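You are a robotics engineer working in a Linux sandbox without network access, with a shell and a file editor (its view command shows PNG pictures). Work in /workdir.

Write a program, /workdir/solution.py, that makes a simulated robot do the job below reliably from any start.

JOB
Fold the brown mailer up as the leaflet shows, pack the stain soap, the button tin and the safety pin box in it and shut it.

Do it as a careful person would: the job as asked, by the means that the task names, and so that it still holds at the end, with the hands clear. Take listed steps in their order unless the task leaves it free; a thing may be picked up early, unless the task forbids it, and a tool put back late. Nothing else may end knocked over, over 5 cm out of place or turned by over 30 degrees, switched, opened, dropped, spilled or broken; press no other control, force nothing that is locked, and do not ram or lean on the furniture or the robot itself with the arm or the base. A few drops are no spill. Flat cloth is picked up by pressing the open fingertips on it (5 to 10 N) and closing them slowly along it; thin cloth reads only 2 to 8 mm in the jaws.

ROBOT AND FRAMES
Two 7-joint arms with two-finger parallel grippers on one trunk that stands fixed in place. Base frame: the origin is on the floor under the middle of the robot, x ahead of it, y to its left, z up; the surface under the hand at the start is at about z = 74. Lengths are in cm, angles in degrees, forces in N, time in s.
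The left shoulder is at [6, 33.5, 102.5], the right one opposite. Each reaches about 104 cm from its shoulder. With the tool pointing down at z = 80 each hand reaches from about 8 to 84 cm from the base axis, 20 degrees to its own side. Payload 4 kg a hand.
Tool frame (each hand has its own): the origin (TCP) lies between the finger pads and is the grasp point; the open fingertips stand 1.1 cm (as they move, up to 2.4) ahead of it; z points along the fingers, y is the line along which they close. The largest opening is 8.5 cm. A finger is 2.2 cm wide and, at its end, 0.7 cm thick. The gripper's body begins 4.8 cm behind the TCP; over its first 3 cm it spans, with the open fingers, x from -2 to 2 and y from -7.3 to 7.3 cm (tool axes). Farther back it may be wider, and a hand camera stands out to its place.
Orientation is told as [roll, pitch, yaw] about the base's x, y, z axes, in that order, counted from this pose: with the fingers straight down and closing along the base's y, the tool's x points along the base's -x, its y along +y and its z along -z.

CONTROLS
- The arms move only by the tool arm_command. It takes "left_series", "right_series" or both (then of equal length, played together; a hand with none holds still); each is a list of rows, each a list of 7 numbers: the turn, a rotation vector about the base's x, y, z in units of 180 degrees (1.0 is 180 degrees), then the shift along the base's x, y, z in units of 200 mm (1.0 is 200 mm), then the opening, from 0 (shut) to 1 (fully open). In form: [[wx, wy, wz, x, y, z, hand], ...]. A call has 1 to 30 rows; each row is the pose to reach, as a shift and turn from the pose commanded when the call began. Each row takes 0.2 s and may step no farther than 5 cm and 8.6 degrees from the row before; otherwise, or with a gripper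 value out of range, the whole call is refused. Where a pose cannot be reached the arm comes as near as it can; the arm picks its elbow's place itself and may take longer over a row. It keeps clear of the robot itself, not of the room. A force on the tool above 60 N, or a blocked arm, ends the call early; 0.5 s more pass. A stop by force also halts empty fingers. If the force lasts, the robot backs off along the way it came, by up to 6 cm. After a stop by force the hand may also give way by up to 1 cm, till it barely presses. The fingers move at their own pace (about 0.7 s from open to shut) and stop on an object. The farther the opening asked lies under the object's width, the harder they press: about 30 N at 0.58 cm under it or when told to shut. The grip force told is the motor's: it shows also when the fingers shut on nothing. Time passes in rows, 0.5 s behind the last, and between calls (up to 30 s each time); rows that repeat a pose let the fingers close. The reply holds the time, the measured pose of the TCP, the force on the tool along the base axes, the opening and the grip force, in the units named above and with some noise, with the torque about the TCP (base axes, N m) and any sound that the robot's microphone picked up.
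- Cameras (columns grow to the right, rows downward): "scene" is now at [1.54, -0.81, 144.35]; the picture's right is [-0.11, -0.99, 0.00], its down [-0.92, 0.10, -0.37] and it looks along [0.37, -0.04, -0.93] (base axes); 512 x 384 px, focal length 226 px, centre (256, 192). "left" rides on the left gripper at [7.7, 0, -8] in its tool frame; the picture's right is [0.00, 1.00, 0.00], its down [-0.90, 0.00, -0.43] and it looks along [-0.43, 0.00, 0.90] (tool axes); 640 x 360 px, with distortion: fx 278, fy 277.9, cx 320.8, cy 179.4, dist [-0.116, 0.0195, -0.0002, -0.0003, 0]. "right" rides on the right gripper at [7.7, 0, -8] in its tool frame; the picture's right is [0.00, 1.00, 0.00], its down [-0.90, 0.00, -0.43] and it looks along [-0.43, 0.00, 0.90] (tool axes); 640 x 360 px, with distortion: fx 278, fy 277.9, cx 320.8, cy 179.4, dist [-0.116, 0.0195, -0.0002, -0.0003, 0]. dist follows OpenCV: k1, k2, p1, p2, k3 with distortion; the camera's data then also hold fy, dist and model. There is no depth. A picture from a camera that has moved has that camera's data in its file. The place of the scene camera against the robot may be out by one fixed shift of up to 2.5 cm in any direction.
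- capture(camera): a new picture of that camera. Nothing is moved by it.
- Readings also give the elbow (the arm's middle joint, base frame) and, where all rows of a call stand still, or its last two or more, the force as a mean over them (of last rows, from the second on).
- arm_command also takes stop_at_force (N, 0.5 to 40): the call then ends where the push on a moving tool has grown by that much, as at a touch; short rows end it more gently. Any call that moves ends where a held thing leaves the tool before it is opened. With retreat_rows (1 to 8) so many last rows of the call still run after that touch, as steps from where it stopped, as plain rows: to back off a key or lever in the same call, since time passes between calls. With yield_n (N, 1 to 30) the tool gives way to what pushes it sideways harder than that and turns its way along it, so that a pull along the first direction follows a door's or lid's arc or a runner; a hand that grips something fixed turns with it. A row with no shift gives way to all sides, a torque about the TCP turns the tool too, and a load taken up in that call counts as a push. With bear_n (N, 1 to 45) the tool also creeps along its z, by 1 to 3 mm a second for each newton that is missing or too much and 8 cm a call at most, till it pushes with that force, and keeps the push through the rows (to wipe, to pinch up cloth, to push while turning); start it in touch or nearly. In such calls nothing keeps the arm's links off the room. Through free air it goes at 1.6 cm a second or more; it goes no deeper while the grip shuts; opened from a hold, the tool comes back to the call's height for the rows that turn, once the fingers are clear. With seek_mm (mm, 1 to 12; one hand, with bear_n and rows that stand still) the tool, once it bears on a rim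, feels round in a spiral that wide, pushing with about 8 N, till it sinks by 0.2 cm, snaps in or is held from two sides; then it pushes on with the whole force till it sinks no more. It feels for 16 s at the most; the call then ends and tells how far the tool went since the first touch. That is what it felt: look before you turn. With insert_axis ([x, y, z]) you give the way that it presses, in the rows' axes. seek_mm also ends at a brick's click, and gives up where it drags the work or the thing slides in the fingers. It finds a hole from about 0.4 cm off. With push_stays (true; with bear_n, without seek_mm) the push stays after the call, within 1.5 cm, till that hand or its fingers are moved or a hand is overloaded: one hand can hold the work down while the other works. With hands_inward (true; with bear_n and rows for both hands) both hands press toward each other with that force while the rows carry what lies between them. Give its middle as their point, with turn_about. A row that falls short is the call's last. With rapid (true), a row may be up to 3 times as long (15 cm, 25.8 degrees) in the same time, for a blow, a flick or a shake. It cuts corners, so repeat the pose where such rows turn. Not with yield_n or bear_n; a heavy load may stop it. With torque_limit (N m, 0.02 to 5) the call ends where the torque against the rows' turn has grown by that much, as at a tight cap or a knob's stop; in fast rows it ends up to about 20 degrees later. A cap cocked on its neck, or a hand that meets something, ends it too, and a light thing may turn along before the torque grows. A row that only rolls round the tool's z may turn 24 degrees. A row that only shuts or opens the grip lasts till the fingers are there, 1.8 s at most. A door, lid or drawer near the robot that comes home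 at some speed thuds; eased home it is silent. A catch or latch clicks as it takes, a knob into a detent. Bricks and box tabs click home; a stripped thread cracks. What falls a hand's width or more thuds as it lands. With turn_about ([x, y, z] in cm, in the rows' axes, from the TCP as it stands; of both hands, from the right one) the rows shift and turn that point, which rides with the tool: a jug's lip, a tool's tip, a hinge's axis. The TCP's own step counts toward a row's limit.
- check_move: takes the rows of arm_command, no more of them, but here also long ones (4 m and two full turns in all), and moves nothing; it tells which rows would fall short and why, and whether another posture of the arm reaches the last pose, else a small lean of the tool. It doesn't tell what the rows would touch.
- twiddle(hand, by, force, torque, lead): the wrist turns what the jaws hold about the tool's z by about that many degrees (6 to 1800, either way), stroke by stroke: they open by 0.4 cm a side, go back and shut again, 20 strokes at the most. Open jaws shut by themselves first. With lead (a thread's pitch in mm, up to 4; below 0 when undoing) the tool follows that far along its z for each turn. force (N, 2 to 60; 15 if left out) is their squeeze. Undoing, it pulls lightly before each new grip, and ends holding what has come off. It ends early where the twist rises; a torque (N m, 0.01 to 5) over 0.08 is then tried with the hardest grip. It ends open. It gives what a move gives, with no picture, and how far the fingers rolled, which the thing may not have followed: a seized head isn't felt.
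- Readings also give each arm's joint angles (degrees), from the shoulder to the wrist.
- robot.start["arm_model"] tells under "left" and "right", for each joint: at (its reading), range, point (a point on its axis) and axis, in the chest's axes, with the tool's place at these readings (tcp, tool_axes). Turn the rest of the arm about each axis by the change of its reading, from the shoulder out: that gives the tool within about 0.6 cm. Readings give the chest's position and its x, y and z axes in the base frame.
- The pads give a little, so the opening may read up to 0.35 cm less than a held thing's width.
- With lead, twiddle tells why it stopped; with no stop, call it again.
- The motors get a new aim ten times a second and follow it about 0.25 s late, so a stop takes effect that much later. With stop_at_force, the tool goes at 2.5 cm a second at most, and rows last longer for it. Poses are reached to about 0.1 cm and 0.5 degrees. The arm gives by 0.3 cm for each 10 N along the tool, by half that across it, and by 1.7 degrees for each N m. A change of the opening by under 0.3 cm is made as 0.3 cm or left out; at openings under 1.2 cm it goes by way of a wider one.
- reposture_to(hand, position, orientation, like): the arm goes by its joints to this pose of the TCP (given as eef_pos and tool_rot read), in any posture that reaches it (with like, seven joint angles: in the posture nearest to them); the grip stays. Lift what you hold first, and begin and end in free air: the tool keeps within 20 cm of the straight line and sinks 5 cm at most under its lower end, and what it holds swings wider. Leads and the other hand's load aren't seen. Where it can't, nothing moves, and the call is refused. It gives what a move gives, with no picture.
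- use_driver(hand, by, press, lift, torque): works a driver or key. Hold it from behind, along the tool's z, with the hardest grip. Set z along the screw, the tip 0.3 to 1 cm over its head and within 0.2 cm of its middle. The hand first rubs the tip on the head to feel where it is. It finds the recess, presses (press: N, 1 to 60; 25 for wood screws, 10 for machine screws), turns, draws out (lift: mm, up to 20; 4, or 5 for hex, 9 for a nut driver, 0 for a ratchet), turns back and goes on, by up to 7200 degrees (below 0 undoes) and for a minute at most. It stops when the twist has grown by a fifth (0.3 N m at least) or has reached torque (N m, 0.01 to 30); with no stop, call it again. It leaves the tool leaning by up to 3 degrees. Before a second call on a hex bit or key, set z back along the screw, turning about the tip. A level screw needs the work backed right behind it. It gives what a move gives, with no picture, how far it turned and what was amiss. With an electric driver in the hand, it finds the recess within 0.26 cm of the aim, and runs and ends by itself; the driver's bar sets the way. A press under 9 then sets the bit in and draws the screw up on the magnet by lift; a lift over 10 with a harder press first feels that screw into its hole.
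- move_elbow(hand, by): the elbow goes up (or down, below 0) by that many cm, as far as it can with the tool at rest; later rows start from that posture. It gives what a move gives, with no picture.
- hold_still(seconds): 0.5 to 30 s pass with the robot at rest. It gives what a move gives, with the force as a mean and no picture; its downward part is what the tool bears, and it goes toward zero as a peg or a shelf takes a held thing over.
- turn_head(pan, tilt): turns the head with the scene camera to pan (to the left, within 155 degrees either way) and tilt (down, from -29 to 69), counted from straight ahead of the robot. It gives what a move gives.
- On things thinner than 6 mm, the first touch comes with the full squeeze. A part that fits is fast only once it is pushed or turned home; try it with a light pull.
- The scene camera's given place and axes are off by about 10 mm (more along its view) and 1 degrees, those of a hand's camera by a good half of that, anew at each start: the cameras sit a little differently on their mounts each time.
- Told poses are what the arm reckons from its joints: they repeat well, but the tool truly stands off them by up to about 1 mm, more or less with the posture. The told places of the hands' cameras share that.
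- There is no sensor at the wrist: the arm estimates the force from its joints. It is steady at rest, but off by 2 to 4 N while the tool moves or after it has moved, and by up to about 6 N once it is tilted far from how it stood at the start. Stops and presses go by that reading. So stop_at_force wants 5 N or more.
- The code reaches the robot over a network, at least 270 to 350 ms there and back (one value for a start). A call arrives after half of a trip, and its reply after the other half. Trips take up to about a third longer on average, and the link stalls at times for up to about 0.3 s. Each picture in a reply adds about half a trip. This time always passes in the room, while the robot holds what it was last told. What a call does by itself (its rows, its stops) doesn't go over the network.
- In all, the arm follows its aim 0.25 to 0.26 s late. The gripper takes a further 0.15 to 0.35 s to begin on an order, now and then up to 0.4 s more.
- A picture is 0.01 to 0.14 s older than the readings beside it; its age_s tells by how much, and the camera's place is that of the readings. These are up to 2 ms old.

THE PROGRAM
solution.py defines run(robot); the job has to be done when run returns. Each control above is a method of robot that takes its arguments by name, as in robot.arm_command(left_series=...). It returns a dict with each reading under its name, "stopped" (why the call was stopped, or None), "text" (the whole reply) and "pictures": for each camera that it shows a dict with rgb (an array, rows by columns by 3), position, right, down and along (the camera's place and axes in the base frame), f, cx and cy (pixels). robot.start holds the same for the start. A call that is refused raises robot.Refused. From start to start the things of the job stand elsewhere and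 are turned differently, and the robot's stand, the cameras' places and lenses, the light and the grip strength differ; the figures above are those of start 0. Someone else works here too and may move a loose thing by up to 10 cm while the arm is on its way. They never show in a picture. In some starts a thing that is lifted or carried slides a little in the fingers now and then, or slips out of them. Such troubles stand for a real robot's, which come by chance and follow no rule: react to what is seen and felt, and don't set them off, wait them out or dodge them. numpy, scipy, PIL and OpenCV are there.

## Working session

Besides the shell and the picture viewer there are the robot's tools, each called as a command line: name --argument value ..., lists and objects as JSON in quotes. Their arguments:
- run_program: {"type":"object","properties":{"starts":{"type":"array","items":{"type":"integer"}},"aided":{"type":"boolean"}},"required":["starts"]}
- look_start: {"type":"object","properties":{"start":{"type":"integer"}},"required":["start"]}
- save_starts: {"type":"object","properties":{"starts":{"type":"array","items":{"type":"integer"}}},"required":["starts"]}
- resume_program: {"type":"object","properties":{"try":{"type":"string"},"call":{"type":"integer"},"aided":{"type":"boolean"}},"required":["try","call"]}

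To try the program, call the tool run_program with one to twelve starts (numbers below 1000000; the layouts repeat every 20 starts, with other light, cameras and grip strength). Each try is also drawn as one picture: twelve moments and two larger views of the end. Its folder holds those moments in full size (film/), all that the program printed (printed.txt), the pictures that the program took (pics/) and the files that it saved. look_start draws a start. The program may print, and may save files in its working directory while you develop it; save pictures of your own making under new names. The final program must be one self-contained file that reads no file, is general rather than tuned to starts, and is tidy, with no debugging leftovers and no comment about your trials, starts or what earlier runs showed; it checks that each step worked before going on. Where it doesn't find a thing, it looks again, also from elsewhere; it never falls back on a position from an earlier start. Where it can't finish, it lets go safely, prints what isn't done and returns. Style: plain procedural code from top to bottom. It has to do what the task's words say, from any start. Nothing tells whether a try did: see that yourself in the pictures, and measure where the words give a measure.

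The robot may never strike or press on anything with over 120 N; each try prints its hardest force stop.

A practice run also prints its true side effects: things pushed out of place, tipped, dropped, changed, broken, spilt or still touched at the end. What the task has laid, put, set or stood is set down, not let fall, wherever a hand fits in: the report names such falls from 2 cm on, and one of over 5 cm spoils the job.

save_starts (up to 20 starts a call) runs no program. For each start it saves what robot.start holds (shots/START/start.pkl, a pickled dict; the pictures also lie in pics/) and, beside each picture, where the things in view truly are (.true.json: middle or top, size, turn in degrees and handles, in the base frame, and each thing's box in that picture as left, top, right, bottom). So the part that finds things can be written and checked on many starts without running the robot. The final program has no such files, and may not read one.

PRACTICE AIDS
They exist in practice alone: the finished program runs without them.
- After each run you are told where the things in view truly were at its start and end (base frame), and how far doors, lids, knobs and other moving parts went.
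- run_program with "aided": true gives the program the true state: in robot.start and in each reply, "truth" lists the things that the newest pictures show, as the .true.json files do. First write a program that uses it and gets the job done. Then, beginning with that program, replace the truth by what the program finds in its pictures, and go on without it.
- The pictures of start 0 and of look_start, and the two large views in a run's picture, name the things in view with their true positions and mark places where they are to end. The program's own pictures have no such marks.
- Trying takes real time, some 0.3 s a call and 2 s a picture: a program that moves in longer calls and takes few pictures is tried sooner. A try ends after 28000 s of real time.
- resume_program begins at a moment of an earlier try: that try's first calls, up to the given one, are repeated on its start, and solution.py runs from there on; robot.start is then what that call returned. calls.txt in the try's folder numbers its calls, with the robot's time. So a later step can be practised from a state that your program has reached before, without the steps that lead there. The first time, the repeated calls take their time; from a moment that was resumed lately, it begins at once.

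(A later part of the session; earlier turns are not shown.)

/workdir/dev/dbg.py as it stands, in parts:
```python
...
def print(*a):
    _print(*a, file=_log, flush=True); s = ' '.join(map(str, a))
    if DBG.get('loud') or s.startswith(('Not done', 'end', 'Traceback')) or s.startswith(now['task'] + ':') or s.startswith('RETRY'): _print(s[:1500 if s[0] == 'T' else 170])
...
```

resume_program --try "083_start44" --call 230 --aided true

```text
start 44: the program ran to its end; ended at 752 s after 37 calls; force stops 0; side effects: kit box left front ear is still touched; kit box left back ear is still touched; kit box right inner is still touched; picture: runs/085_start44/film.png
truly, at the start (base frame, cm): brown mailer middle [40.2, 17.8, 74.1], turned -91.0 degrees; stain soap middle [49.2, -19.0, 75.7], turned -93.0 degrees; brown mailer inside top [40.6, 17.8, 74.3], turned -91.0 degrees; button tin middle [40.3, -17.9, 75.7], turned -97.0 degrees; safety pin box middle [57.6, -19.9, 75.7], turned -102.0 degrees; goods board middle [49.2, -19.0, 74.4], turned -97.0 degrees; brown mailer left back ear middle [49.2, 29.1, 74.1], turned to 0.0 degrees (shut 90.0, open 0.0); brown mailer back wall middle [49.0, 17.6, 74.1], turned to -0.0 degrees (shut 90.0, open 0.0); brown mailer left outer wall middle [40.5, 30.3, 74.1], turned to -0.0 degrees (shut 90.0, open 0.0); brown mailer left lid wing middle [57.9, 27.9, 74.1], turned to 0.0 degrees (shut 90.0, open 0.0); brown mailer left wall top middle [40.6, 33.8, 74.1], turned to 0.0 degrees (shut 90.0, open 0.0); brown mailer lid middle [57.6, 17.4, 74.1], turned to -0.0 degrees (shut 90.0, open 0.0); brown mailer left inner wall middle [40.7, 37.2, 74.1], turned to 0.0 degrees (shut 90.0, open 0.0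); brown mailer left front ear middle [31.8, 29.5, 74.1], turned to -0.0 degrees (shut 90.0, open 0.0); brown mailer front wall middle [31.4, 18.0, 74.1], turned to 0.0 degrees (shut 90.0, open 0.0); brown mailer right back ear middle [48.6, 6.1, 74.1], turned to 0.0 degrees (shut 90.0, open 0.0)
truly, at the end (base frame, cm): brown mailer middle [39.2, 17.3, 74.1], turned -90.0 degrees; stain soap middle [49.2, -19.0, 75.7], turned -93.0 degrees; brown mailer inside top [39.6, 17.3, 74.3], turned -90.0 degrees; button tin middle [40.3, -17.9, 75.7], turned -97.0 degrees; safety pin box middle [57.6, -19.9, 75.7], turned -102.0 degrees; brown mailer right wall top middle [39.2, 5.1, 80.0], turned to 48.7 degrees (shut 90.0, open 0.0); brown mailer right inner wall middle [39.2, 6.4, 83.2], turned to 2.8 degrees (shut 90.0, open 0.0); brown mailer left back ear middle [42.5, 26.2, 77.3], turned to 90.6 degrees (shut 90.0, open 0.0); brown mailer left front ear middle [35.8, 26.3, 77.4], turned to 89.2 degrees (shut 90.0, open 0.0); brown mailer left outer wall middle [39.2, 29.1, 76.1], turned to 38.0 degrees (shut 90.0, open 0.0); brown mailer left inner wall middle [39.2, 32.5, 81.7], turned to 1.4 degrees (shut 90.0, open 0.0); brown mailer left wall top middle [39.2, 31.7, 78.4], turned to 36.1 degrees (shut 90.0, open 0.0); brown mailer right outer wall middle [39.2, 6.4, 76.9], turned to 61.8 degrees (shut 90.0, open 0.0); brown mailer right back ear middle [42.5, 8.1, 77.3], turned to 86.1 degrees (shut 90.0, open 0.0); brown mailer right front ear middle [35.8, 8.1, 77.4], turned to 86.8 degrees (shut 90.0, open 0.0); brown mailer left lid wing middle [46.8, 27.8, 85.7], turned to 0.0 degrees (shut 90.0, open 0.0)
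truly, parts that move: brown mailer left back ear turns from 90 (shut) to 0 (open) degrees: 0 at the start, -3.3 to 147.2 on the way, 90.6 at the end; brown mailer back wall turns from 90 (shut) to 0 (open) degrees: -0 at the start, -0 to 136.3 on the way, 82.8 at the end; brown mailer left outer wall turns from 90 (shut) to 0 (open) degrees: -0 at the start, -0.1 to 38.3 on the way, 38 at the end; brown mailer left lid wing turns from 90 (shut) to 0 (open) degrees: 0 at the start, 0 to 0.1 on the way, 0 at the end; brown mailer left wall top turns from 90 (shut) to 0 (open) degrees: 0 at the start, 0 to 39.7 on the way, 36.1 at the end; brown mailer lid turns from 90 (shut) to 0 (open) degrees: -0 at the start, -37.3 to 45.2 on the way, -13.7 at the end; brown mailer left inner wall turns from 90 (shut) to 0 (open) degrees: 0 at the start, 0 to 14.6 on the way, 1.4 at the end; brown mailer left front ear turns from 90 (shut) to 0 (open) degrees: -0 at the start, -3.4 to 146.8 on the way, 89.2 at the end
71.55355786051342 70.0907282331714 86.86929943408033 88.38250650649391
above l[-0.03  9.3   7.41]F[ 0 -1  2] 7.13 F=72.1 B=69.7 ro=? rfe=? rbe=? lfe=87.0 lbe=87.1 box[-0.  -0.1]0
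66 l[0.03 9.32 6.4 ]F[-1  1  7] 7.16 F=72.7 B=69.0 ro=? rfe=? rbe=? lfe=87.0 lbe=87.2 box[-0.  -0.1]0
72 l[0.03 9.2  6.19]F[0 1 8] 5.67 F=79.8 B=76.8 ro=? rfe=? rbe=? lfe=88.9 lbe=88.8 box[-0.  -0.1]0
78 l[0.03 9.08 5.9 ]F[0 0 7] 4.4 F=86.2 B=83.1 ro=? rfe=? rbe=? lfe=91.0 lbe=90.7 box[-0.  -0.1]0
pushed l[0.08 9.04 5.91]F[ 0 -1  7] 4.4 F=? B=? ro=62.0 rfe=86.7 rbe=86.0 lfe=91.5 lbe=91.2 box[-0.  -0.1]0
84 l[0.02 9.01 5.55]F[-1 -1  6] 3.08 F=? B=? ro=62.0 rfe=88.6 rbe=87.2 lfe=92.2 lbe=91.8 box[-0.  -0.1]0
90 l[0.07 8.96 5.26]F[ 0 -1  7] 2.08 F=? B=? ro=62.0 rfe=86.8 rbe=88.6 lfe=89.9 lbe=91.7 box[-0.  -0.1]0
95 l[0.11 9.01 4.85]F[ 0 -1  6] 1.4 F=? B=? ro=61.8 rfe=87.7 rbe=88.5 lfe=89.0 lbe=90.4 box[-0.  0.]0
89.5 l[0.09 8.99 5.22]F[ 0 -1  4] 2.35 F=? B=? ro=61.8 rfe=86.8 rbe=86.1 lfe=89.2 lbe=90.6 box[-0.  0.]0
```

```bash
cd /workdir; ls runs/084_start44/pics | head -12; ls runs/085_start44/pics | tail -8; python3 - <<'EOF'
from PIL import Image
import glob
a=sorted(glob.glob('runs/084_start44/pics/*_left.png')); b=sorted(glob.glob('runs/085_start44/pics/*_left.png'))
c=sorted(glob.glob('runs/084_start44/pics/*_right.png')); d=sorted(glob.glob('runs/085_start44/pics/*_right.png'))
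print(a[:3],b[-1])
im=Image.new('RGB',(1280,720))
for k,f in enumerate([a[1] if '000' in a[0] else a[0],b[-1],c[1] if '000' in c[0] else c[0],d[-1]]): im.paste(Image.open(f),(640*(k%2),360*(k//2)))
im.save('v/m.png')
EOF
```

```text
288_scene.json
288_scene.png
289_left.json
289_left.png
290_right.json
290_right.png
292_scene.json
292_scene.png
293_left.json
293_left.png
294_right.json
294_right.png
309_right.json
309_right.png
311_scene.json
311_scene.png
312_left.json
312_left.png
313_right.json
313_right.png
['runs/084_start44/pics/289_left.png', 'runs/084_start44/pics/293_left.png', 'runs/084_start44/pics/297_left.png'] runs/085_start44/pics/312_left.png
```

View /workdir/v/m.png

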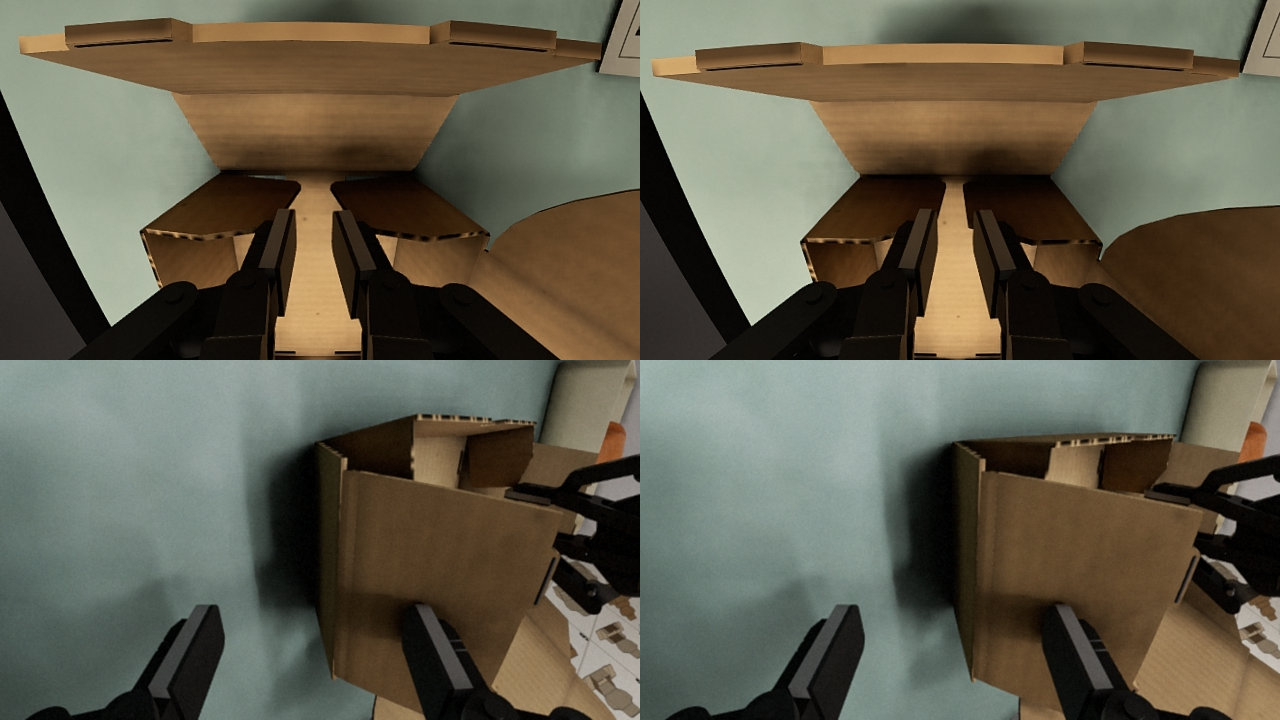

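```bash
cd /workdir; wc -l src/*.py; cat src/a_base.py
```

```text
  342 src/a_base.py
  315 src/b_see.py
  469 src/c_fold.py
  358 src/d_pack.py
   70 src/e_run.py
 1554 total
"""Folds a flat mailer blank, packs three small goods into it and shuts it.

Places on the mailer are given in its own frame: u runs from the front wall toward the lid, v to the
left and z up from the table. Lengths are in cm and angles in degrees. A pose of a hand is a list
[position, rotation, opening]; None keeps what the hand has.
"""
import re
from contextlib import suppress

import cv2
import numpy as np
from scipy.optimize import least_squares
from scipy.spatial.transform import Rotation

LEFT, RIGHT = 1, -1
NAME = {LEFT: 'left', RIGHT: 'right'}
TABLE = 74.0
CARD = 0.3
STROKE = 8.5
PAD_WIDE, PAD_THICK = 1.05, 0.65
DOWN = np.diag([-1.0, 1.0, -1.0])
JOINT_RANGE = np.array([(-175, -20, -175, 2, -175, 0, -175), (175, 126, 175, 145, 175, 117, 175)], float)

now = {}     # the robot, its last reply, the commanded poses and what is known of the table
model = {}   # the mailer's place, its fold angles and the corrections to the cameras' mounts


class Stuck(Exception):
    """A step cannot go on as it stands."""


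# ---------------------------------------------------------------- geometry

def vec(*values):
    return np.array(values, float)


def unit(v):
    return np.asarray(v, float) / np.linalg.norm(v)


def sin(angle):
    return np.sin(np.radians(angle))


def cos(angle):
    return np.cos(np.radians(angle))


def turn(axis, angle):
    return cv2.Rodrigues(unit(axis) * np.radians(angle))[0]


def through(keys, steps):
    """Points on the straight lines from each key to the next."""
    return [point for a, b in zip(keys, keys[1:]) for point in np.linspace(a, b, steps + 1)[1:]]


def compose(tilt_x, tilt_y, yaw):
    return Rotation.from_rotvec([tilt_x, tilt_y, 0], degrees=True).as_matrix() @ turn([0, 0, 1], yaw) @ DOWN


def decompose(rotation, side):
    """The inverse of compose, with the yaw in the range that this arm's last joint covers."""
    axis = np.cross(rotation[:, 2], [0, 0, 1])
    length = np.linalg.norm(axis)
    tilt = axis / max(length, 1e-9) * np.arctan2(length, -rotation[2, 2])
    flat = Rotation.from_rotvec(-tilt).as_matrix() @ rotation @ DOWN
    lowest = 130 * side - 180
    yaw = (np.degrees(np.arctan2(flat[1, 0], flat[0, 0])) - lowest) % 360 + lowest
    return vec(*np.degrees(tilt[:2]), yaw)


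def box_axes():
    return turn([0, 0, 1], model['yaw'])


def box_origin():
    return vec(model['x'], model['y'], TABLE)


def lean(to_u, to_v, yaw):
    """A tool whose wrist leans toward u and v; at yaw 0 its camera is on the front wall's side."""
    return box_axes() @ compose(-to_v, to_u, yaw)


def aim(to_wrist, to_camera):
    z = -unit(to_wrist)
    x = unit(to_camera - z * np.dot(to_camera, z))
    return box_axes() @ np.column_stack([x, np.cross(z, x), z])


def finger_length(opening):
    """How far the fingertips stand ahead of the tool's origin."""
    return np.interp(opening, [0, .2, .35, .5, .65, .8, 1], [2.37, 2.36, 2.29, 2.15, 1.95, 1.68, 1.1])


def at(u, v, z, rotation, opening=0, offset=(0, 0, 0)):
    """The pose that puts the fingertips' middle, moved by offset in tool axes, on a place of the mailer."""
    point = box_origin() + box_axes() @ vec(u, v, z)
    return [point - rotation @ (vec(0, 0, finger_length(opening)) + offset), rotation, opening]


def against(point, normal, rotation, opening=0):
    """The pose that puts the fingertips' leading corner on a face with this normal."""
    lead = np.clip(-8 * rotation.T @ box_axes() @ normal, -1, 1)
    corner = vec(PAD_WIDE * lead[0], (PAD_THICK + opening * STROKE / 2) * lead[1], 0)
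    return at(*point, rotation, opening, corner)


def upon(u, v, z, rotation, opening=0):
    """The pose that puts the fingertips' lower edge at the height z."""
    return at(u, v, z, rotation, opening, vec(PAD_WIDE * np.clip(-8 * rotation[2, 0], -1, 1), 0, 0))


# ---------------------------------------------------------------- the blank

def both_sides(half):
    return half + [(u, -v) for u, v in reversed(half)]


def blank_panels():
    """For each panel: the panel it hangs on, a point and the axis of its crease, and its flat outline."""
    ear = [(5.95, 8.95), (5.95, 14.2), (10.2, 14.2), (11.5, 11.7), (11.7, 8.95)]
    wing = [(12.1, 8.2), (12.9, 10.2), (14, 11.8), (15.3, 13), (16.7, 13.6), (20.4, 13.6), (22.3, 8.2)]
    outer = [(-5.85, 9.3), (-5.85, 15.65), (5.85, 15.65), (5.85, 9.3)]
    top = [(-5.45, 15.65), (-5.45, 16.3), (5.45, 16.3), (5.45, 15.65)]
    inner = [(5.4, 16.3), (5.2, 22.45), (4, 22.45), (4, 22.8), (2, 22.8), (2, 22.45)]
    inner += [(-u, v) for u, v in reversed(inner)]
    tuck = [(22.9, 7.75), (26.6, 7.75), (28, 7.15), (28.6, 5.75)]
    panels = {'floor': (None, None, None, both_sides([(-5.65, 9.3), (5.65, 9.3)])),
              'front': ('floor', (-5.65, 0), (0, 1, 0), both_sides([(-11.9, 8.9), (-5.65, 8.9)])),
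              'back': ('floor', (5.65, 0), (0, -1, 0), both_sides([(5.65, 8.9), (11.95, 8.9)])),
              'lid': ('back', (11.95, 0), (0, -1, 0), both_sides([(11.95, 8.2), (22.9, 8.2)])),
              'tuck': ('lid', (22.9, 0), (0, -1, 0), both_sides(tuck))}
    for side in NAME:
        for name, parent, crease, outline in (('front ear', 'front', 8.95, [(-u, v) for u, v in ear]),
                                              ('back ear', 'back', 8.95, ear),
                                              ('wing', 'lid', 8.2, wing),
                                              ('outer', 'floor', 9.3, outer),
                                              ('top', ('outer', side), 15.65, top),
                                              ('inner', ('top', side), 16.3, inner)):
            panels[name, side] = (parent, (0, side * crease), (side, 0, 0), [(u, side * v) for u, v in outline])
    return panels


PANELS = blank_panels()


def panel_frames(folds):
    frames = {'floor': (np.eye(3), np.zeros(3))}
    for name, (parent, crease, axis, _) in PANELS.items():
        if parent:
            rotation, pivot = turn(axis, folds.get(name, 0)), vec(*crease, CARD / 2)
            base, shift = frames[parent]
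            frames[name] = base @ rotation, base @ (pivot - rotation @ pivot) + shift
    return frames


def outside(name, folds, u, v, gap=0):
    """Where the blank's underside point (u, v) gets to with these folds, and the normal there."""
    rotation, shift = panel_frames(folds)[name]
    return rotation @ vec(u, v, -gap) + shift, -rotation[:, 2]


# ---------------------------------------------------------------- moving the arms

def reading(side, name):
    return np.array(now['reply'][f'{NAME[side]}_{name}'], float)


def measured(side):
    rotation = Rotation.from_euler('xyz', reading(side, 'tool_rot'), degrees=True).as_matrix() @ DOWN
    return reading(side, 'eef_pos'), rotation


def fingertip(side):
    position, rotation = measured(side)
    return box_axes().T @ (position + rotation[:, 2] * finger_length(now[side][2]) - box_origin())


def turn_between(start, end, side):
    change = decompose(end, side) - decompose(start, side)
    if abs(change[2]) > 335:
        change[2] -= 360 * np.sign(change[2])
    return change


def blend(start, end, share, side):
    angles = decompose(start[1], side) + turn_between(start[1], end[1], side) * share
    return [start[0] + (end[0] - start[0]) * share, compose(*angles), end[2]]


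def rows_between(start, end, speed, side):
    change = turn_between(start[1], end[1], side)
    angle = np.linalg.norm(change[:2]) + abs(change[2])
    return max(1, int(np.ceil(max(np.linalg.norm(end[0] - start[0]) / speed, angle / 8.2) - 1e-6)))


def plan_rows(paths, speed):
    """Cuts the hands' paths into rows that the robot takes, pose by pose and in step with each other."""
    rows = {side: [now[side]] for side in paths}
    for index in range(max(map(len, paths.values()))):
        legs = {}
        for side, path in paths.items():
            start, goal = rows[side][-1], path[min(index, len(path) - 1)]
            legs[side] = start, [old if new is None else new for old, new in zip(start, goal)]
        count = max(rows_between(*legs[side], speed, side) for side in paths)
        for side in paths:
            rows[side] += [blend(*legs[side], (k + 1) / count, side) for k in range(count)]
    return {side: rows[side][1:] for side in paths}


def move(paths, speed=4.0, loaded=False, **options):
    """Runs one path for each hand named, at speed cm a row at most."""
    rows = plan_rows(paths, speed)
    while any(rows.values()):
        series = {}
        for side in rows:
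            position, rotation, _ = now[side]
            series[NAME[side] + '_series'] = [
                [*(Rotation.from_matrix(r @ rotation.T).as_rotvec() / np.pi).tolist(),
                 *((p - position) / 20).tolist(), float(np.clip(o, 0, 1))] for p, r, o in rows[side][:30]]
        reply = now['reply'] = now['robot'].arm_command(**series, **options)
        now['clicks'] += reply['text'].count('click')
        short = re.search(r'\(row \d+: [^;]*; short by ([\d.]+) cm and ([\d.]+) degrees\)', reply['text'])
        stop = reply['stopped'] or (short[0] if short else '')
        for side in rows:
            last = rows[side][:30][-1]
            now[side] = [*measured(side), last[2]] if stop else last
        nearly = short and stop == short[0] and float(short[1]) < 1.5 and float(short[2]) < 6
        if not stop:
            rows = {side: rest[30:] for side, rest in rows.items()}
        elif nearly or 'left the tool' in stop and not loaded:
            done = int(re.search(r'row (\d+)', stop)[1]) - (not nearly)
            rows = plan_rows({side: rest[done:] or [now[side]] for side, rest in rows.items()}, 4.9)
        elif 'as much as was asked' in stop:
            return
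        else:
            raise Stuck(stop)


def go(side, path, **options):
    move({side: path}, **options)


def grip(side, width):
    """Sets the fingers and returns the width that they come to."""
    go(side, [[None, None, width / STROKE]] * 5)
    return float(reading(side, 'gripper_width'))


def wait(seconds):
    now['reply'] = now['robot'].hold_still(seconds=seconds)


def drawn_back(pose, distance):
    return [pose[0] - pose[1][:, 2] * distance, pose[1], pose[2]]


def raised(pose, height):
    return [pose[0] + vec(0, 0, height), pose[1], pose[2]]


def arm_places(side, angles):
    """The tool's position and rotation for these joint angles, and a point on each joint and its axis."""
    arm = now['robot'].start['arm_model'][NAME[side]]
    rotation, shift, points, lines = np.eye(3), vec(*now['reply']['chest position']), [], []
    for axis, point, change in zip(arm['axis'], np.array(arm['point']), angles - arm['at']):
        points.append(rotation @ point + shift)
        lines.append(rotation @ axis)
        step = turn(axis, change)
        rotation, shift = rotation @ step, rotation @ (point - step @ point) + shift
    return rotation @ arm['tcp'] + shift, rotation @ np.transpose(arm['tool_axes']), np.array(points), np.array(lines)


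def follow(side, angles, pose):
    """The joint angles that reach a pose nearby with the least motion from these."""
    for _ in range(3):
        tool, axes, points, lines = arm_places(side, angles)
        error = np.r_[pose[0] - tool, 30 * cv2.Rodrigues(pose[1] @ axes.T)[0][:, 0]]
        slopes = np.hstack([np.cross(lines, tool - points), 30 * lines])
        angles = angles + np.degrees(slopes @ np.linalg.solve(slopes.T @ slopes + np.eye(6), error))
    return angles


def swing_elbow(side, swivel):
    """Turns the elbow to stand swivel degrees outward of straight up, the tool staying where it is."""
    position, rotation, _ = now[side]

    def misfit(angles):
        tool, axes, points, _ = arm_places(side, angles)
        line, elbow = unit(points[5] - points[1]), points[3] - points[1]
        up = unit(vec(0, 0, 1) - line * line[2])
        outward = np.degrees(np.arctan2(side * elbow @ np.cross(up, line), elbow @ up))
        return np.r_[tool - position, 20 * (axes - rotation).ravel(), .1 * (outward - swivel)]

    angles = reading(side, 'joint angles')
    if abs(misfit(angles)[-1]) > .5 or angles[5] < 0:
        guesses = np.clip(angles, *JOINT_RANGE), vec(0, 30, 0, 100, 0, 55, -90), vec(0, 30, 0, 100, 0, 55, 90)
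        fits = (least_squares(misfit, guess, bounds=JOINT_RANGE, x_scale=50, ftol=1e-4) for guess in guesses)
        like = next((found.x for found in fits if found.cost < .05), angles)
        orientation = Rotation.from_matrix(rotation @ DOWN).as_euler('xyz', degrees=True)
        try:
            now['reply'] = now['robot'].reposture_to(hand=NAME[side], position=position.tolist(),
                                                     orientation=orientation.tolist(), like=like.tolist())
        except now['robot'].Refused:
            now['reply'] = now['robot'].move_elbow(hand=NAME[side], by=20)


def rest_pose(side, yaw=230):
    """Beside the mailer and above it; at the usual yaw the camera looks across it."""
    return at(max(0, 39 - model['x']), 22 * side, 21, lean(0, 0, yaw * side), 1)


def rest(*sides):
    move({side: [rest_pose(side)] for side in sides})


def ready(left, right):
    """Gives each hand, where it rests, the yaw and the elbow's swivel that the next step needs."""
    wanted = {LEFT: left, RIGHT: right}
    move({side: [rest_pose(side, yaw * side)] for side, (yaw, _) in wanted.items()})
    for side, (_, swivel) in wanted.items():
        swing_elbow(side, swivel)


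def press(side, u, v, rotation, opening, force, height=14):
    """Holds the mailer down with the fingertips."""
    go(side, [upon(u, v, height, rotation, opening), upon(u, v, 1.3, rotation, opening)])
    wanted, z = reading(side, 'wrist_force')[2] + force, CARD - .7
    for _ in range(4):
        go(side, [upon(u, v, z, rotation, opening)] * 2, speed=.5)
        lacking = wanted - reading(side, 'wrist_force')[2]
        if lacking < 4:
            return
        z -= min(.55, lacking / 25)


def lift_off(side, height=18):
    go(side, [raised(now[side], height)])
    rest(side)
```

```bash
cd /workdir; cat src/b_see.py
```

```text
# ---------------------------------------------------------------- seeing

VIEW_SIZE = (800, 450)


def outline_samples(outline):
    """Points along a panel's outline, and the outline's direction at each."""
    corners = np.array(outline, float)
    points, directions = [], []
    for a, b in zip(corners, np.roll(corners, -1, axis=0)):
        count = int(round(np.linalg.norm(b - a) / .7))
        points += [vec(*(a + (b - a) * (k + .5) / count), 0) for k in range(count)]
        directions += [vec(*unit(b - a), 0)] * count
    return np.array(points), np.array(directions)


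SAMPLES = {name: outline_samples(panel[3]) for name, panel in PANELS.items()}


def prepare(picture, side):
    """A view without lens distortion or colour cast; its tone is 1 on card, -1 on the table, 0 if dark."""
    lens = np.array([[picture['f'], 0, picture['cx'] - .5], [0, picture['fy'], picture['cy'] - .5], [0, 0, 1]])
    pinhole = np.array([[picture['f'], 0, VIEW_SIZE[0] / 2], [0, picture['f'], VIEW_SIZE[1] / 2], [0, 0, 1]])
    maps = cv2.initUndistortRectifyMap(lens, np.array(picture['dist']), None, pinhole, VIEW_SIZE, cv2.CV_32FC1)
    rgb = cv2.GaussianBlur(cv2.remap(picture['rgb'].astype(np.float32), *maps, cv2.INTER_LINEAR), (0, 0), .8) + 1
    tint = np.log(rgb / rgb[..., 1:2])
    lit = rgb.max(axis=2) > 50
    if ('cast', side) not in now:
        table = lit & (tint[..., 0] < -.07) & (rgb[..., 1] > 80)
        if table.sum() > 10000:
            now['cast', side] = np.median(tint[table], axis=0) - vec(-.165, 0, -.03)
    tint = (tint - now.get(('cast', side), 0)).astype(np.float32)
    return {'side': side, 'f': picture['f'], 'eye': np.array(picture['position']), 'tint': tint, 'rgb': rgb,
            'axes': np.column_stack([picture['right'], picture['down'], picture['along']]),
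            'tone': np.clip(tint[..., 0] / .1, -1, 1) * lit}


def take_view(side):
    return prepare(now['robot'].capture(camera=NAME[side])['pictures'][NAME[side]], side)


def camera(view, state):
    """The camera's place, axes and focal length, with the corrections to its mount."""
    mount = vec(*(state['mount', view['side'], k] for k in range(7)))
    axes = view['axes'] @ cv2.Rodrigues(np.radians(mount[3:6]))[0]
    return view['eye'] + view['axes'] @ mount[:3], axes, view['f'] * (1 + mount[6] / 100)


def project(view, state, points):
    eye, axes, focal = camera(view, state)
    local = (points - eye) @ axes
    return local[..., :2] / np.maximum(local[..., 2:], 1) * focal + np.array(VIEW_SIZE) / 2


def sample(image, pixels):
    grid = pixels.astype(np.float32).reshape(-1, pixels.shape[-2], 2)
    return cv2.remap(image, grid, None, cv2.INTER_LINEAR).reshape(pixels.shape[:-1])


def world_frames(state):
    axes, origin = turn([0, 0, 1], state['yaw']), vec(state['x'], state['y'], TABLE)
    return {name: (axes @ rotation, axes @ shift + origin) for name, (rotation, shift) in panel_frames(state).items()}


def outline_points(state):
    """All outline samples in the base frame: on the underside, on the top side, and a step further along."""
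    parts = []
    for name, (rotation, shift) in world_frames(state).items():
        points, directions = SAMPLES[name]
        parts.append(np.stack([points, points + vec(0, 0, CARD), points + .1 * directions]) @ rotation.T + shift)
    return np.concatenate(parts, axis=1)


def silhouette(view, state):
    mask = np.zeros(VIEW_SIZE[::-1], np.uint8)
    for name, (rotation, shift) in world_frames(state).items():
        for z in (0, CARD):
            corners = np.array([(u, v, z) for u, v in PANELS[name][3]]) @ rotation.T + shift
            cv2.fillPoly(mask, [np.round(project(view, state, corners) * 8).astype(np.int32)], 1, shift=3)
    return mask


def match_outline(view, state, window):
    """Pairs the model's silhouette with card-to-table edges up to window pixels from it.

    Returns the paired samples with their normals and aims, and the number of samples that the
    picture contradicts.
    """
    under, over, along = project(view, state, outline_points(state))
    normal = (along - under)[:, ::-1] * (1, -1)
    normal /= np.linalg.norm(normal, axis=1, keepdims=True) + 1e-9
    mask = silhouette(view, state).astype(np.float32)
    middle = (under + over) / 2
    ahead, behind = sample(mask, middle + 3.5 * normal), sample(mask, middle - 3.5 * normal)
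    normal *= np.sign(behind - ahead)[:, None]
    face = (((over - under) * normal).sum(axis=1) > 0).astype(int)
    pixels = np.where(face[:, None], over, under)
    steps = np.arange(-window - 3, window + 4)
    profile = sample(view['tone'], pixels[:, None] + steps[:, None] * normal[:, None])
    drop = profile[:, :-6] - profile[:, 6:]
    best = np.argmax(drop - .3 * abs(steps[3:-3]) / window, axis=1)
    on_rim = abs(behind - ahead) > .9
    paired = np.flatnonzero(on_rim & (drop[np.arange(len(best)), best] > 1.4))
    crossing = profile[paired[:, None], best[paired, None] + np.arange(7)]
    card = (crossing - crossing[:, -1:]) / (crossing[:, :1] - crossing[:, -1:])
    distance = steps[best[paired]] + card.sum(axis=1) - .5
    aims = (pixels[paired] * normal[paired]).sum(axis=1) + distance
    wrong = on_rim & ((profile[:, 0] < -.6) | (profile[:, window + 3:].min(axis=1) > .6))
    return (face[paired], paired), normal[paired], aims, wrong.sum()


def fit(views, spread):
    """Refines the entries of the model named in spread, which tells how far each may be off.

    Returns the new model and the share of its visible outline that the views bear out.
    """
    names = list(spread)
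    prior, width = vec(*(model[name] for name in names)), vec(*spread.values())
    values = prior.copy()

    def misfit(trial, matches):
        state = {**model, **dict(zip(names, trial))}
        points = outline_points(state)
        return np.concatenate([(project(view, state, points[index]) * normal).sum(axis=1) - aims
                               for view, (index, normal, aims, _) in zip(views, matches)])

    for window in (18, 12, 8, 5, 3, 3):
        matches = [match_outline(view, {**model, **dict(zip(names, values))}, window) for view in views]
        errors = misfit(values, matches)
        slopes = np.column_stack([(misfit(values + step, matches) - errors) / .01 for step in .01 * np.eye(len(names))])
        change = np.zeros(len(names))
        for _ in range(4):
            weighted = slopes.T * .3 / (1 + ((errors + slopes @ change) / (window / 4)) ** 2)
            change = -np.linalg.solve(weighted @ slopes + np.diag(width ** -2),
                                      weighted @ errors + (values - prior) / width ** 2)
        values += change
    good, bad = (abs(errors) < 2.5).sum(), sum(match[3] for match in matches)
    return {**model, **dict(zip(names, values))}, good / (good + bad + 8)


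def search_place(views, distance, angle):
    """Tries the mailer at all places within this distance and turn, and keeps the one most on card."""
    points = []
    for name, (rotation, shift) in panel_frames(model).items():
        rim = SAMPLES[name][0]
        points += list((.85 * rim[::4] + .15 * rim.mean(axis=0)) @ rotation.T + shift)
    steps = np.arange(-distance, distance + .1, 1.3)
    places = box_origin() + np.array([(x, y, 0) for x in steps for y in steps])
    scores = {}
    for yaw in model['yaw'] + np.arange(-angle, angle + .1, 4):
        cloud = places[:, None] + np.array(points) @ turn([0, 0, 1], yaw).T
        score = sum(sample(view['tone'], project(view, model, cloud)).sum(axis=1) for view in views)
        scores[(*places[score.argmax(), :2], yaw)] = score.max()
    model.update(zip(('x', 'y', 'yaw'), max(scores, key=scores.get)))


def search_folds(views, names):
    """Tries each of these creases at all angles, and keeps the one whose silhouette covers the card best."""
    gains = [np.where(view['tone'] == 0, 0, view['tone'] - .3).astype(np.float32) for view in views]

    def score(name, angle):
        state = {**model, name: angle}
        covered = sum(cv2.sumElems(gain * silhouette(view, state))[0] for view, gain in zip(views, gains))
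        return covered - 3 * abs(angle - model[name])

    for name in names * min(len(names), 2):
        model[name] = max(range(-6, 100, 6), key=lambda angle: score(name, angle))


def locate(views):
    """Updates the mailer's place and folds from these views. The creases in work may stand at any angle."""
    believed, unsure = dict(model), list(now['creases'])
    spread = {'x': 2, 'y': 2, 'yaw': 5, **{name: 5 for name in PANELS if believed[name] or name in unsure}}
    best, most = believed, 0
    for search in (False, True):
        model.update(believed)
        if search:
            search_place(views, 14, 32)
        for _ in range(2):
            search_folds(views, unsure)
            state, share = fit(views, spread)
            model.update(state)
            if share > most:
                best, most = state, share
            if share > .93:
                break
        if most > .88:
            break
    model.update(best if most > .75 else believed)
    return most > .75


def look():
    """Finds the mailer from the rest poses, or else from further out."""
    if locate([take_view(LEFT), take_view(RIGHT)]):
        return
    for u, v, yaw in ((-8, 19, 180), (-4, 20, 90)):
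        move({side: [at(u, v * side, 27, lean(0, 0, yaw * side), 1)] for side in NAME})
        found = locate([take_view(LEFT), take_view(RIGHT)])
        rest(LEFT, RIGHT)
        if found:
            return
    raise Stuck('the mailer is not to be seen')


# ---------------------------------------------------------------- the first survey

MAP_X, MAP_Y = np.arange(5, 95, .5), np.arange(-70, 90, .5)


def park_pose(side):
    return [vec(42, 13 + 33 * side, TABLE + 24), compose(0, 0, 180 * side), 1]


def unwind():
    """Parks the hands, each rolling the way that takes its last joint away from the end of its range."""
    paths = {}
    for side in NAME:
        way = side * np.sign(reading(side, 'joint angles')[6])
        positions = np.linspace(now[side][0], park_pose(side)[0], 13)
        paths[side] = [[position, compose(0, 0, 15 * k * way), 1] for k, position in enumerate(positions)]
    move(paths)
    for side in NAME:
        swing_elbow(side, 5)


def find_blank(views):
    """Finds the flat blank anywhere in front of the robot."""
    mounts = {('mount', side, k): .5 for side in NAME for k in range(6)}
    for shift in (0, 15, 2):
        model.update(x=40, y=15, yaw=0)
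        if shift:
            move({side: [[vec(46, shift + 22 * side, TABLE + 27), compose(0, 0, 180), 1]] for side in NAME})
            views = [take_view(LEFT), take_view(RIGHT)]
        search_place(views, 26, 60)
        state, share = fit(views, {'x': 3, 'y': 3, 'yaw': 5, **mounts})
        if share > .75:
            model.update(state)
            return
    raise Stuck('the mailer is not to be seen')


def calibrate():
    """Looks at the blank from all round, to learn how the cameras sit on the hands. Returns the views."""
    views = []
    for side in NAME:
        move({hand: [park_pose(hand)] for hand in NAME})
        for x, y, z, to_x, to_y, yaw in ((-3, 0, 24, 0, 0, 15), (3, 0, 14, 0, 15, 90),
                                         (10, 2, 23, -8, 0, 180), (2, 8, 17, 0, 12, 255)):
            position = vec(38 + x, np.clip(model['y'], 10, 16 + 4 * side) + y * side, TABLE + z)
            go(side, [[position, compose(-to_y * side, to_x, yaw * side), 1]])
            views.append(take_view(side))
    mounts = {('mount', side, k): .7 if k < 6 else .3 for side in NAME for k in range(7)}
    state, _ = fit(views, {'x': 3, 'y': 3, 'yaw': 5, **mounts})
    model.update(state)
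    if min(fit([view], {'x': .01})[1] for view in views) < .75:
        return None
    return views


def map_table(views):
    """Notes the table's front edge and how far each place on it is from the things that stand there."""
    grid = np.stack([*np.meshgrid(MAP_X, MAP_Y, indexing='ij'), np.full((len(MAP_X), len(MAP_Y)), TABLE)], axis=2)
    table, card = np.zeros(grid.shape[:2], bool), np.zeros(grid.shape[:2], np.uint8)
    for view in views:
        table |= sample(view['tone'], project(view, model, grid)) < -.8
    table = cv2.morphologyEx(table.astype(np.uint8), cv2.MORPH_OPEN, np.ones((3, 3)))
    now['edge'] = MAP_X[np.argmax(table.sum(axis=1) > 30)] - .25
    for name, (rotation, shift) in world_frames(model).items():
        corners = np.array([(u, v, 0) for u, v in PANELS[name][3]]) @ rotation.T + shift
        cv2.fillPoly(card, [np.round(map_cells(corners)).astype(np.int32)], 1)
    free = cv2.morphologyEx(table | card, cv2.MORPH_CLOSE, np.ones((5, 5)))
    free[MAP_X < now['edge'] + 1] = 1
    now['room'] = (cv2.distanceTransform(free, cv2.DIST_L2, 5) - cv2.distanceTransform(1 - free, cv2.DIST_L2, 5)) / 2


def map_cells(points):
    return (points[..., 1::-1] - (MAP_Y[0], MAP_X[0])) * 2


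def survey():
    views = [prepare(now['robot'].start['pictures'][NAME[side]], side) for side in NAME]
    unwind()
    for _ in range(3):
        model.update({('mount', side, k): 0 for side in NAME for k in range(7)})
        find_blank(views)
        views = calibrate()
        move({side: [park_pose(side)] for side in NAME})
        if views:
            map_table(views)
            rest(LEFT, RIGHT)
            return
        views = [take_view(LEFT), take_view(RIGHT)]
    raise Stuck('the cameras do not agree on where the mailer is')


def best_place(x, beside):
    """The y that leaves most room for the mailer, squared up at x, and for hands at the v's beside it."""
    shape = outline_points({**model, 'x': x, 'y': 0, 'yaw': 0})[0]
    shape = np.vstack([shape[shape[:, 2] < TABLE + 8], [(x, v, TABLE) for v in beside]])
    options = np.arange(-10, 45, .5)
    room = sample(now['room'], map_cells(shape + options[:, None, None] * vec(0, 1, 0))).min(axis=1)
    return options[np.argmax(np.minimum(room, 2.5) - .02 * abs(options - 10))]


def best_way(start, goal):
    """Places from start to goal that keep the mailer clearest of the other things on the table."""
    def clearance(way):
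        shapes = [outline_points({**model, 'x': x, 'y': y, 'yaw': yaw})[0] for x, y, yaw in way]
        return sum(min(2, sample(now['room'], map_cells(shape[None, shape[:, 2] < TABLE + 8])).min()) for shape in shapes)

    shares = (.5, .5, .5), (1, .5, 0), (1, 0, 0), (1, 1, 0), (0, 1, 0), (0, 0, 1), (0, 1, 1)
    return max((through([start, start + (goal - start) * share, goal], 6) for share in shares), key=clearance)
```

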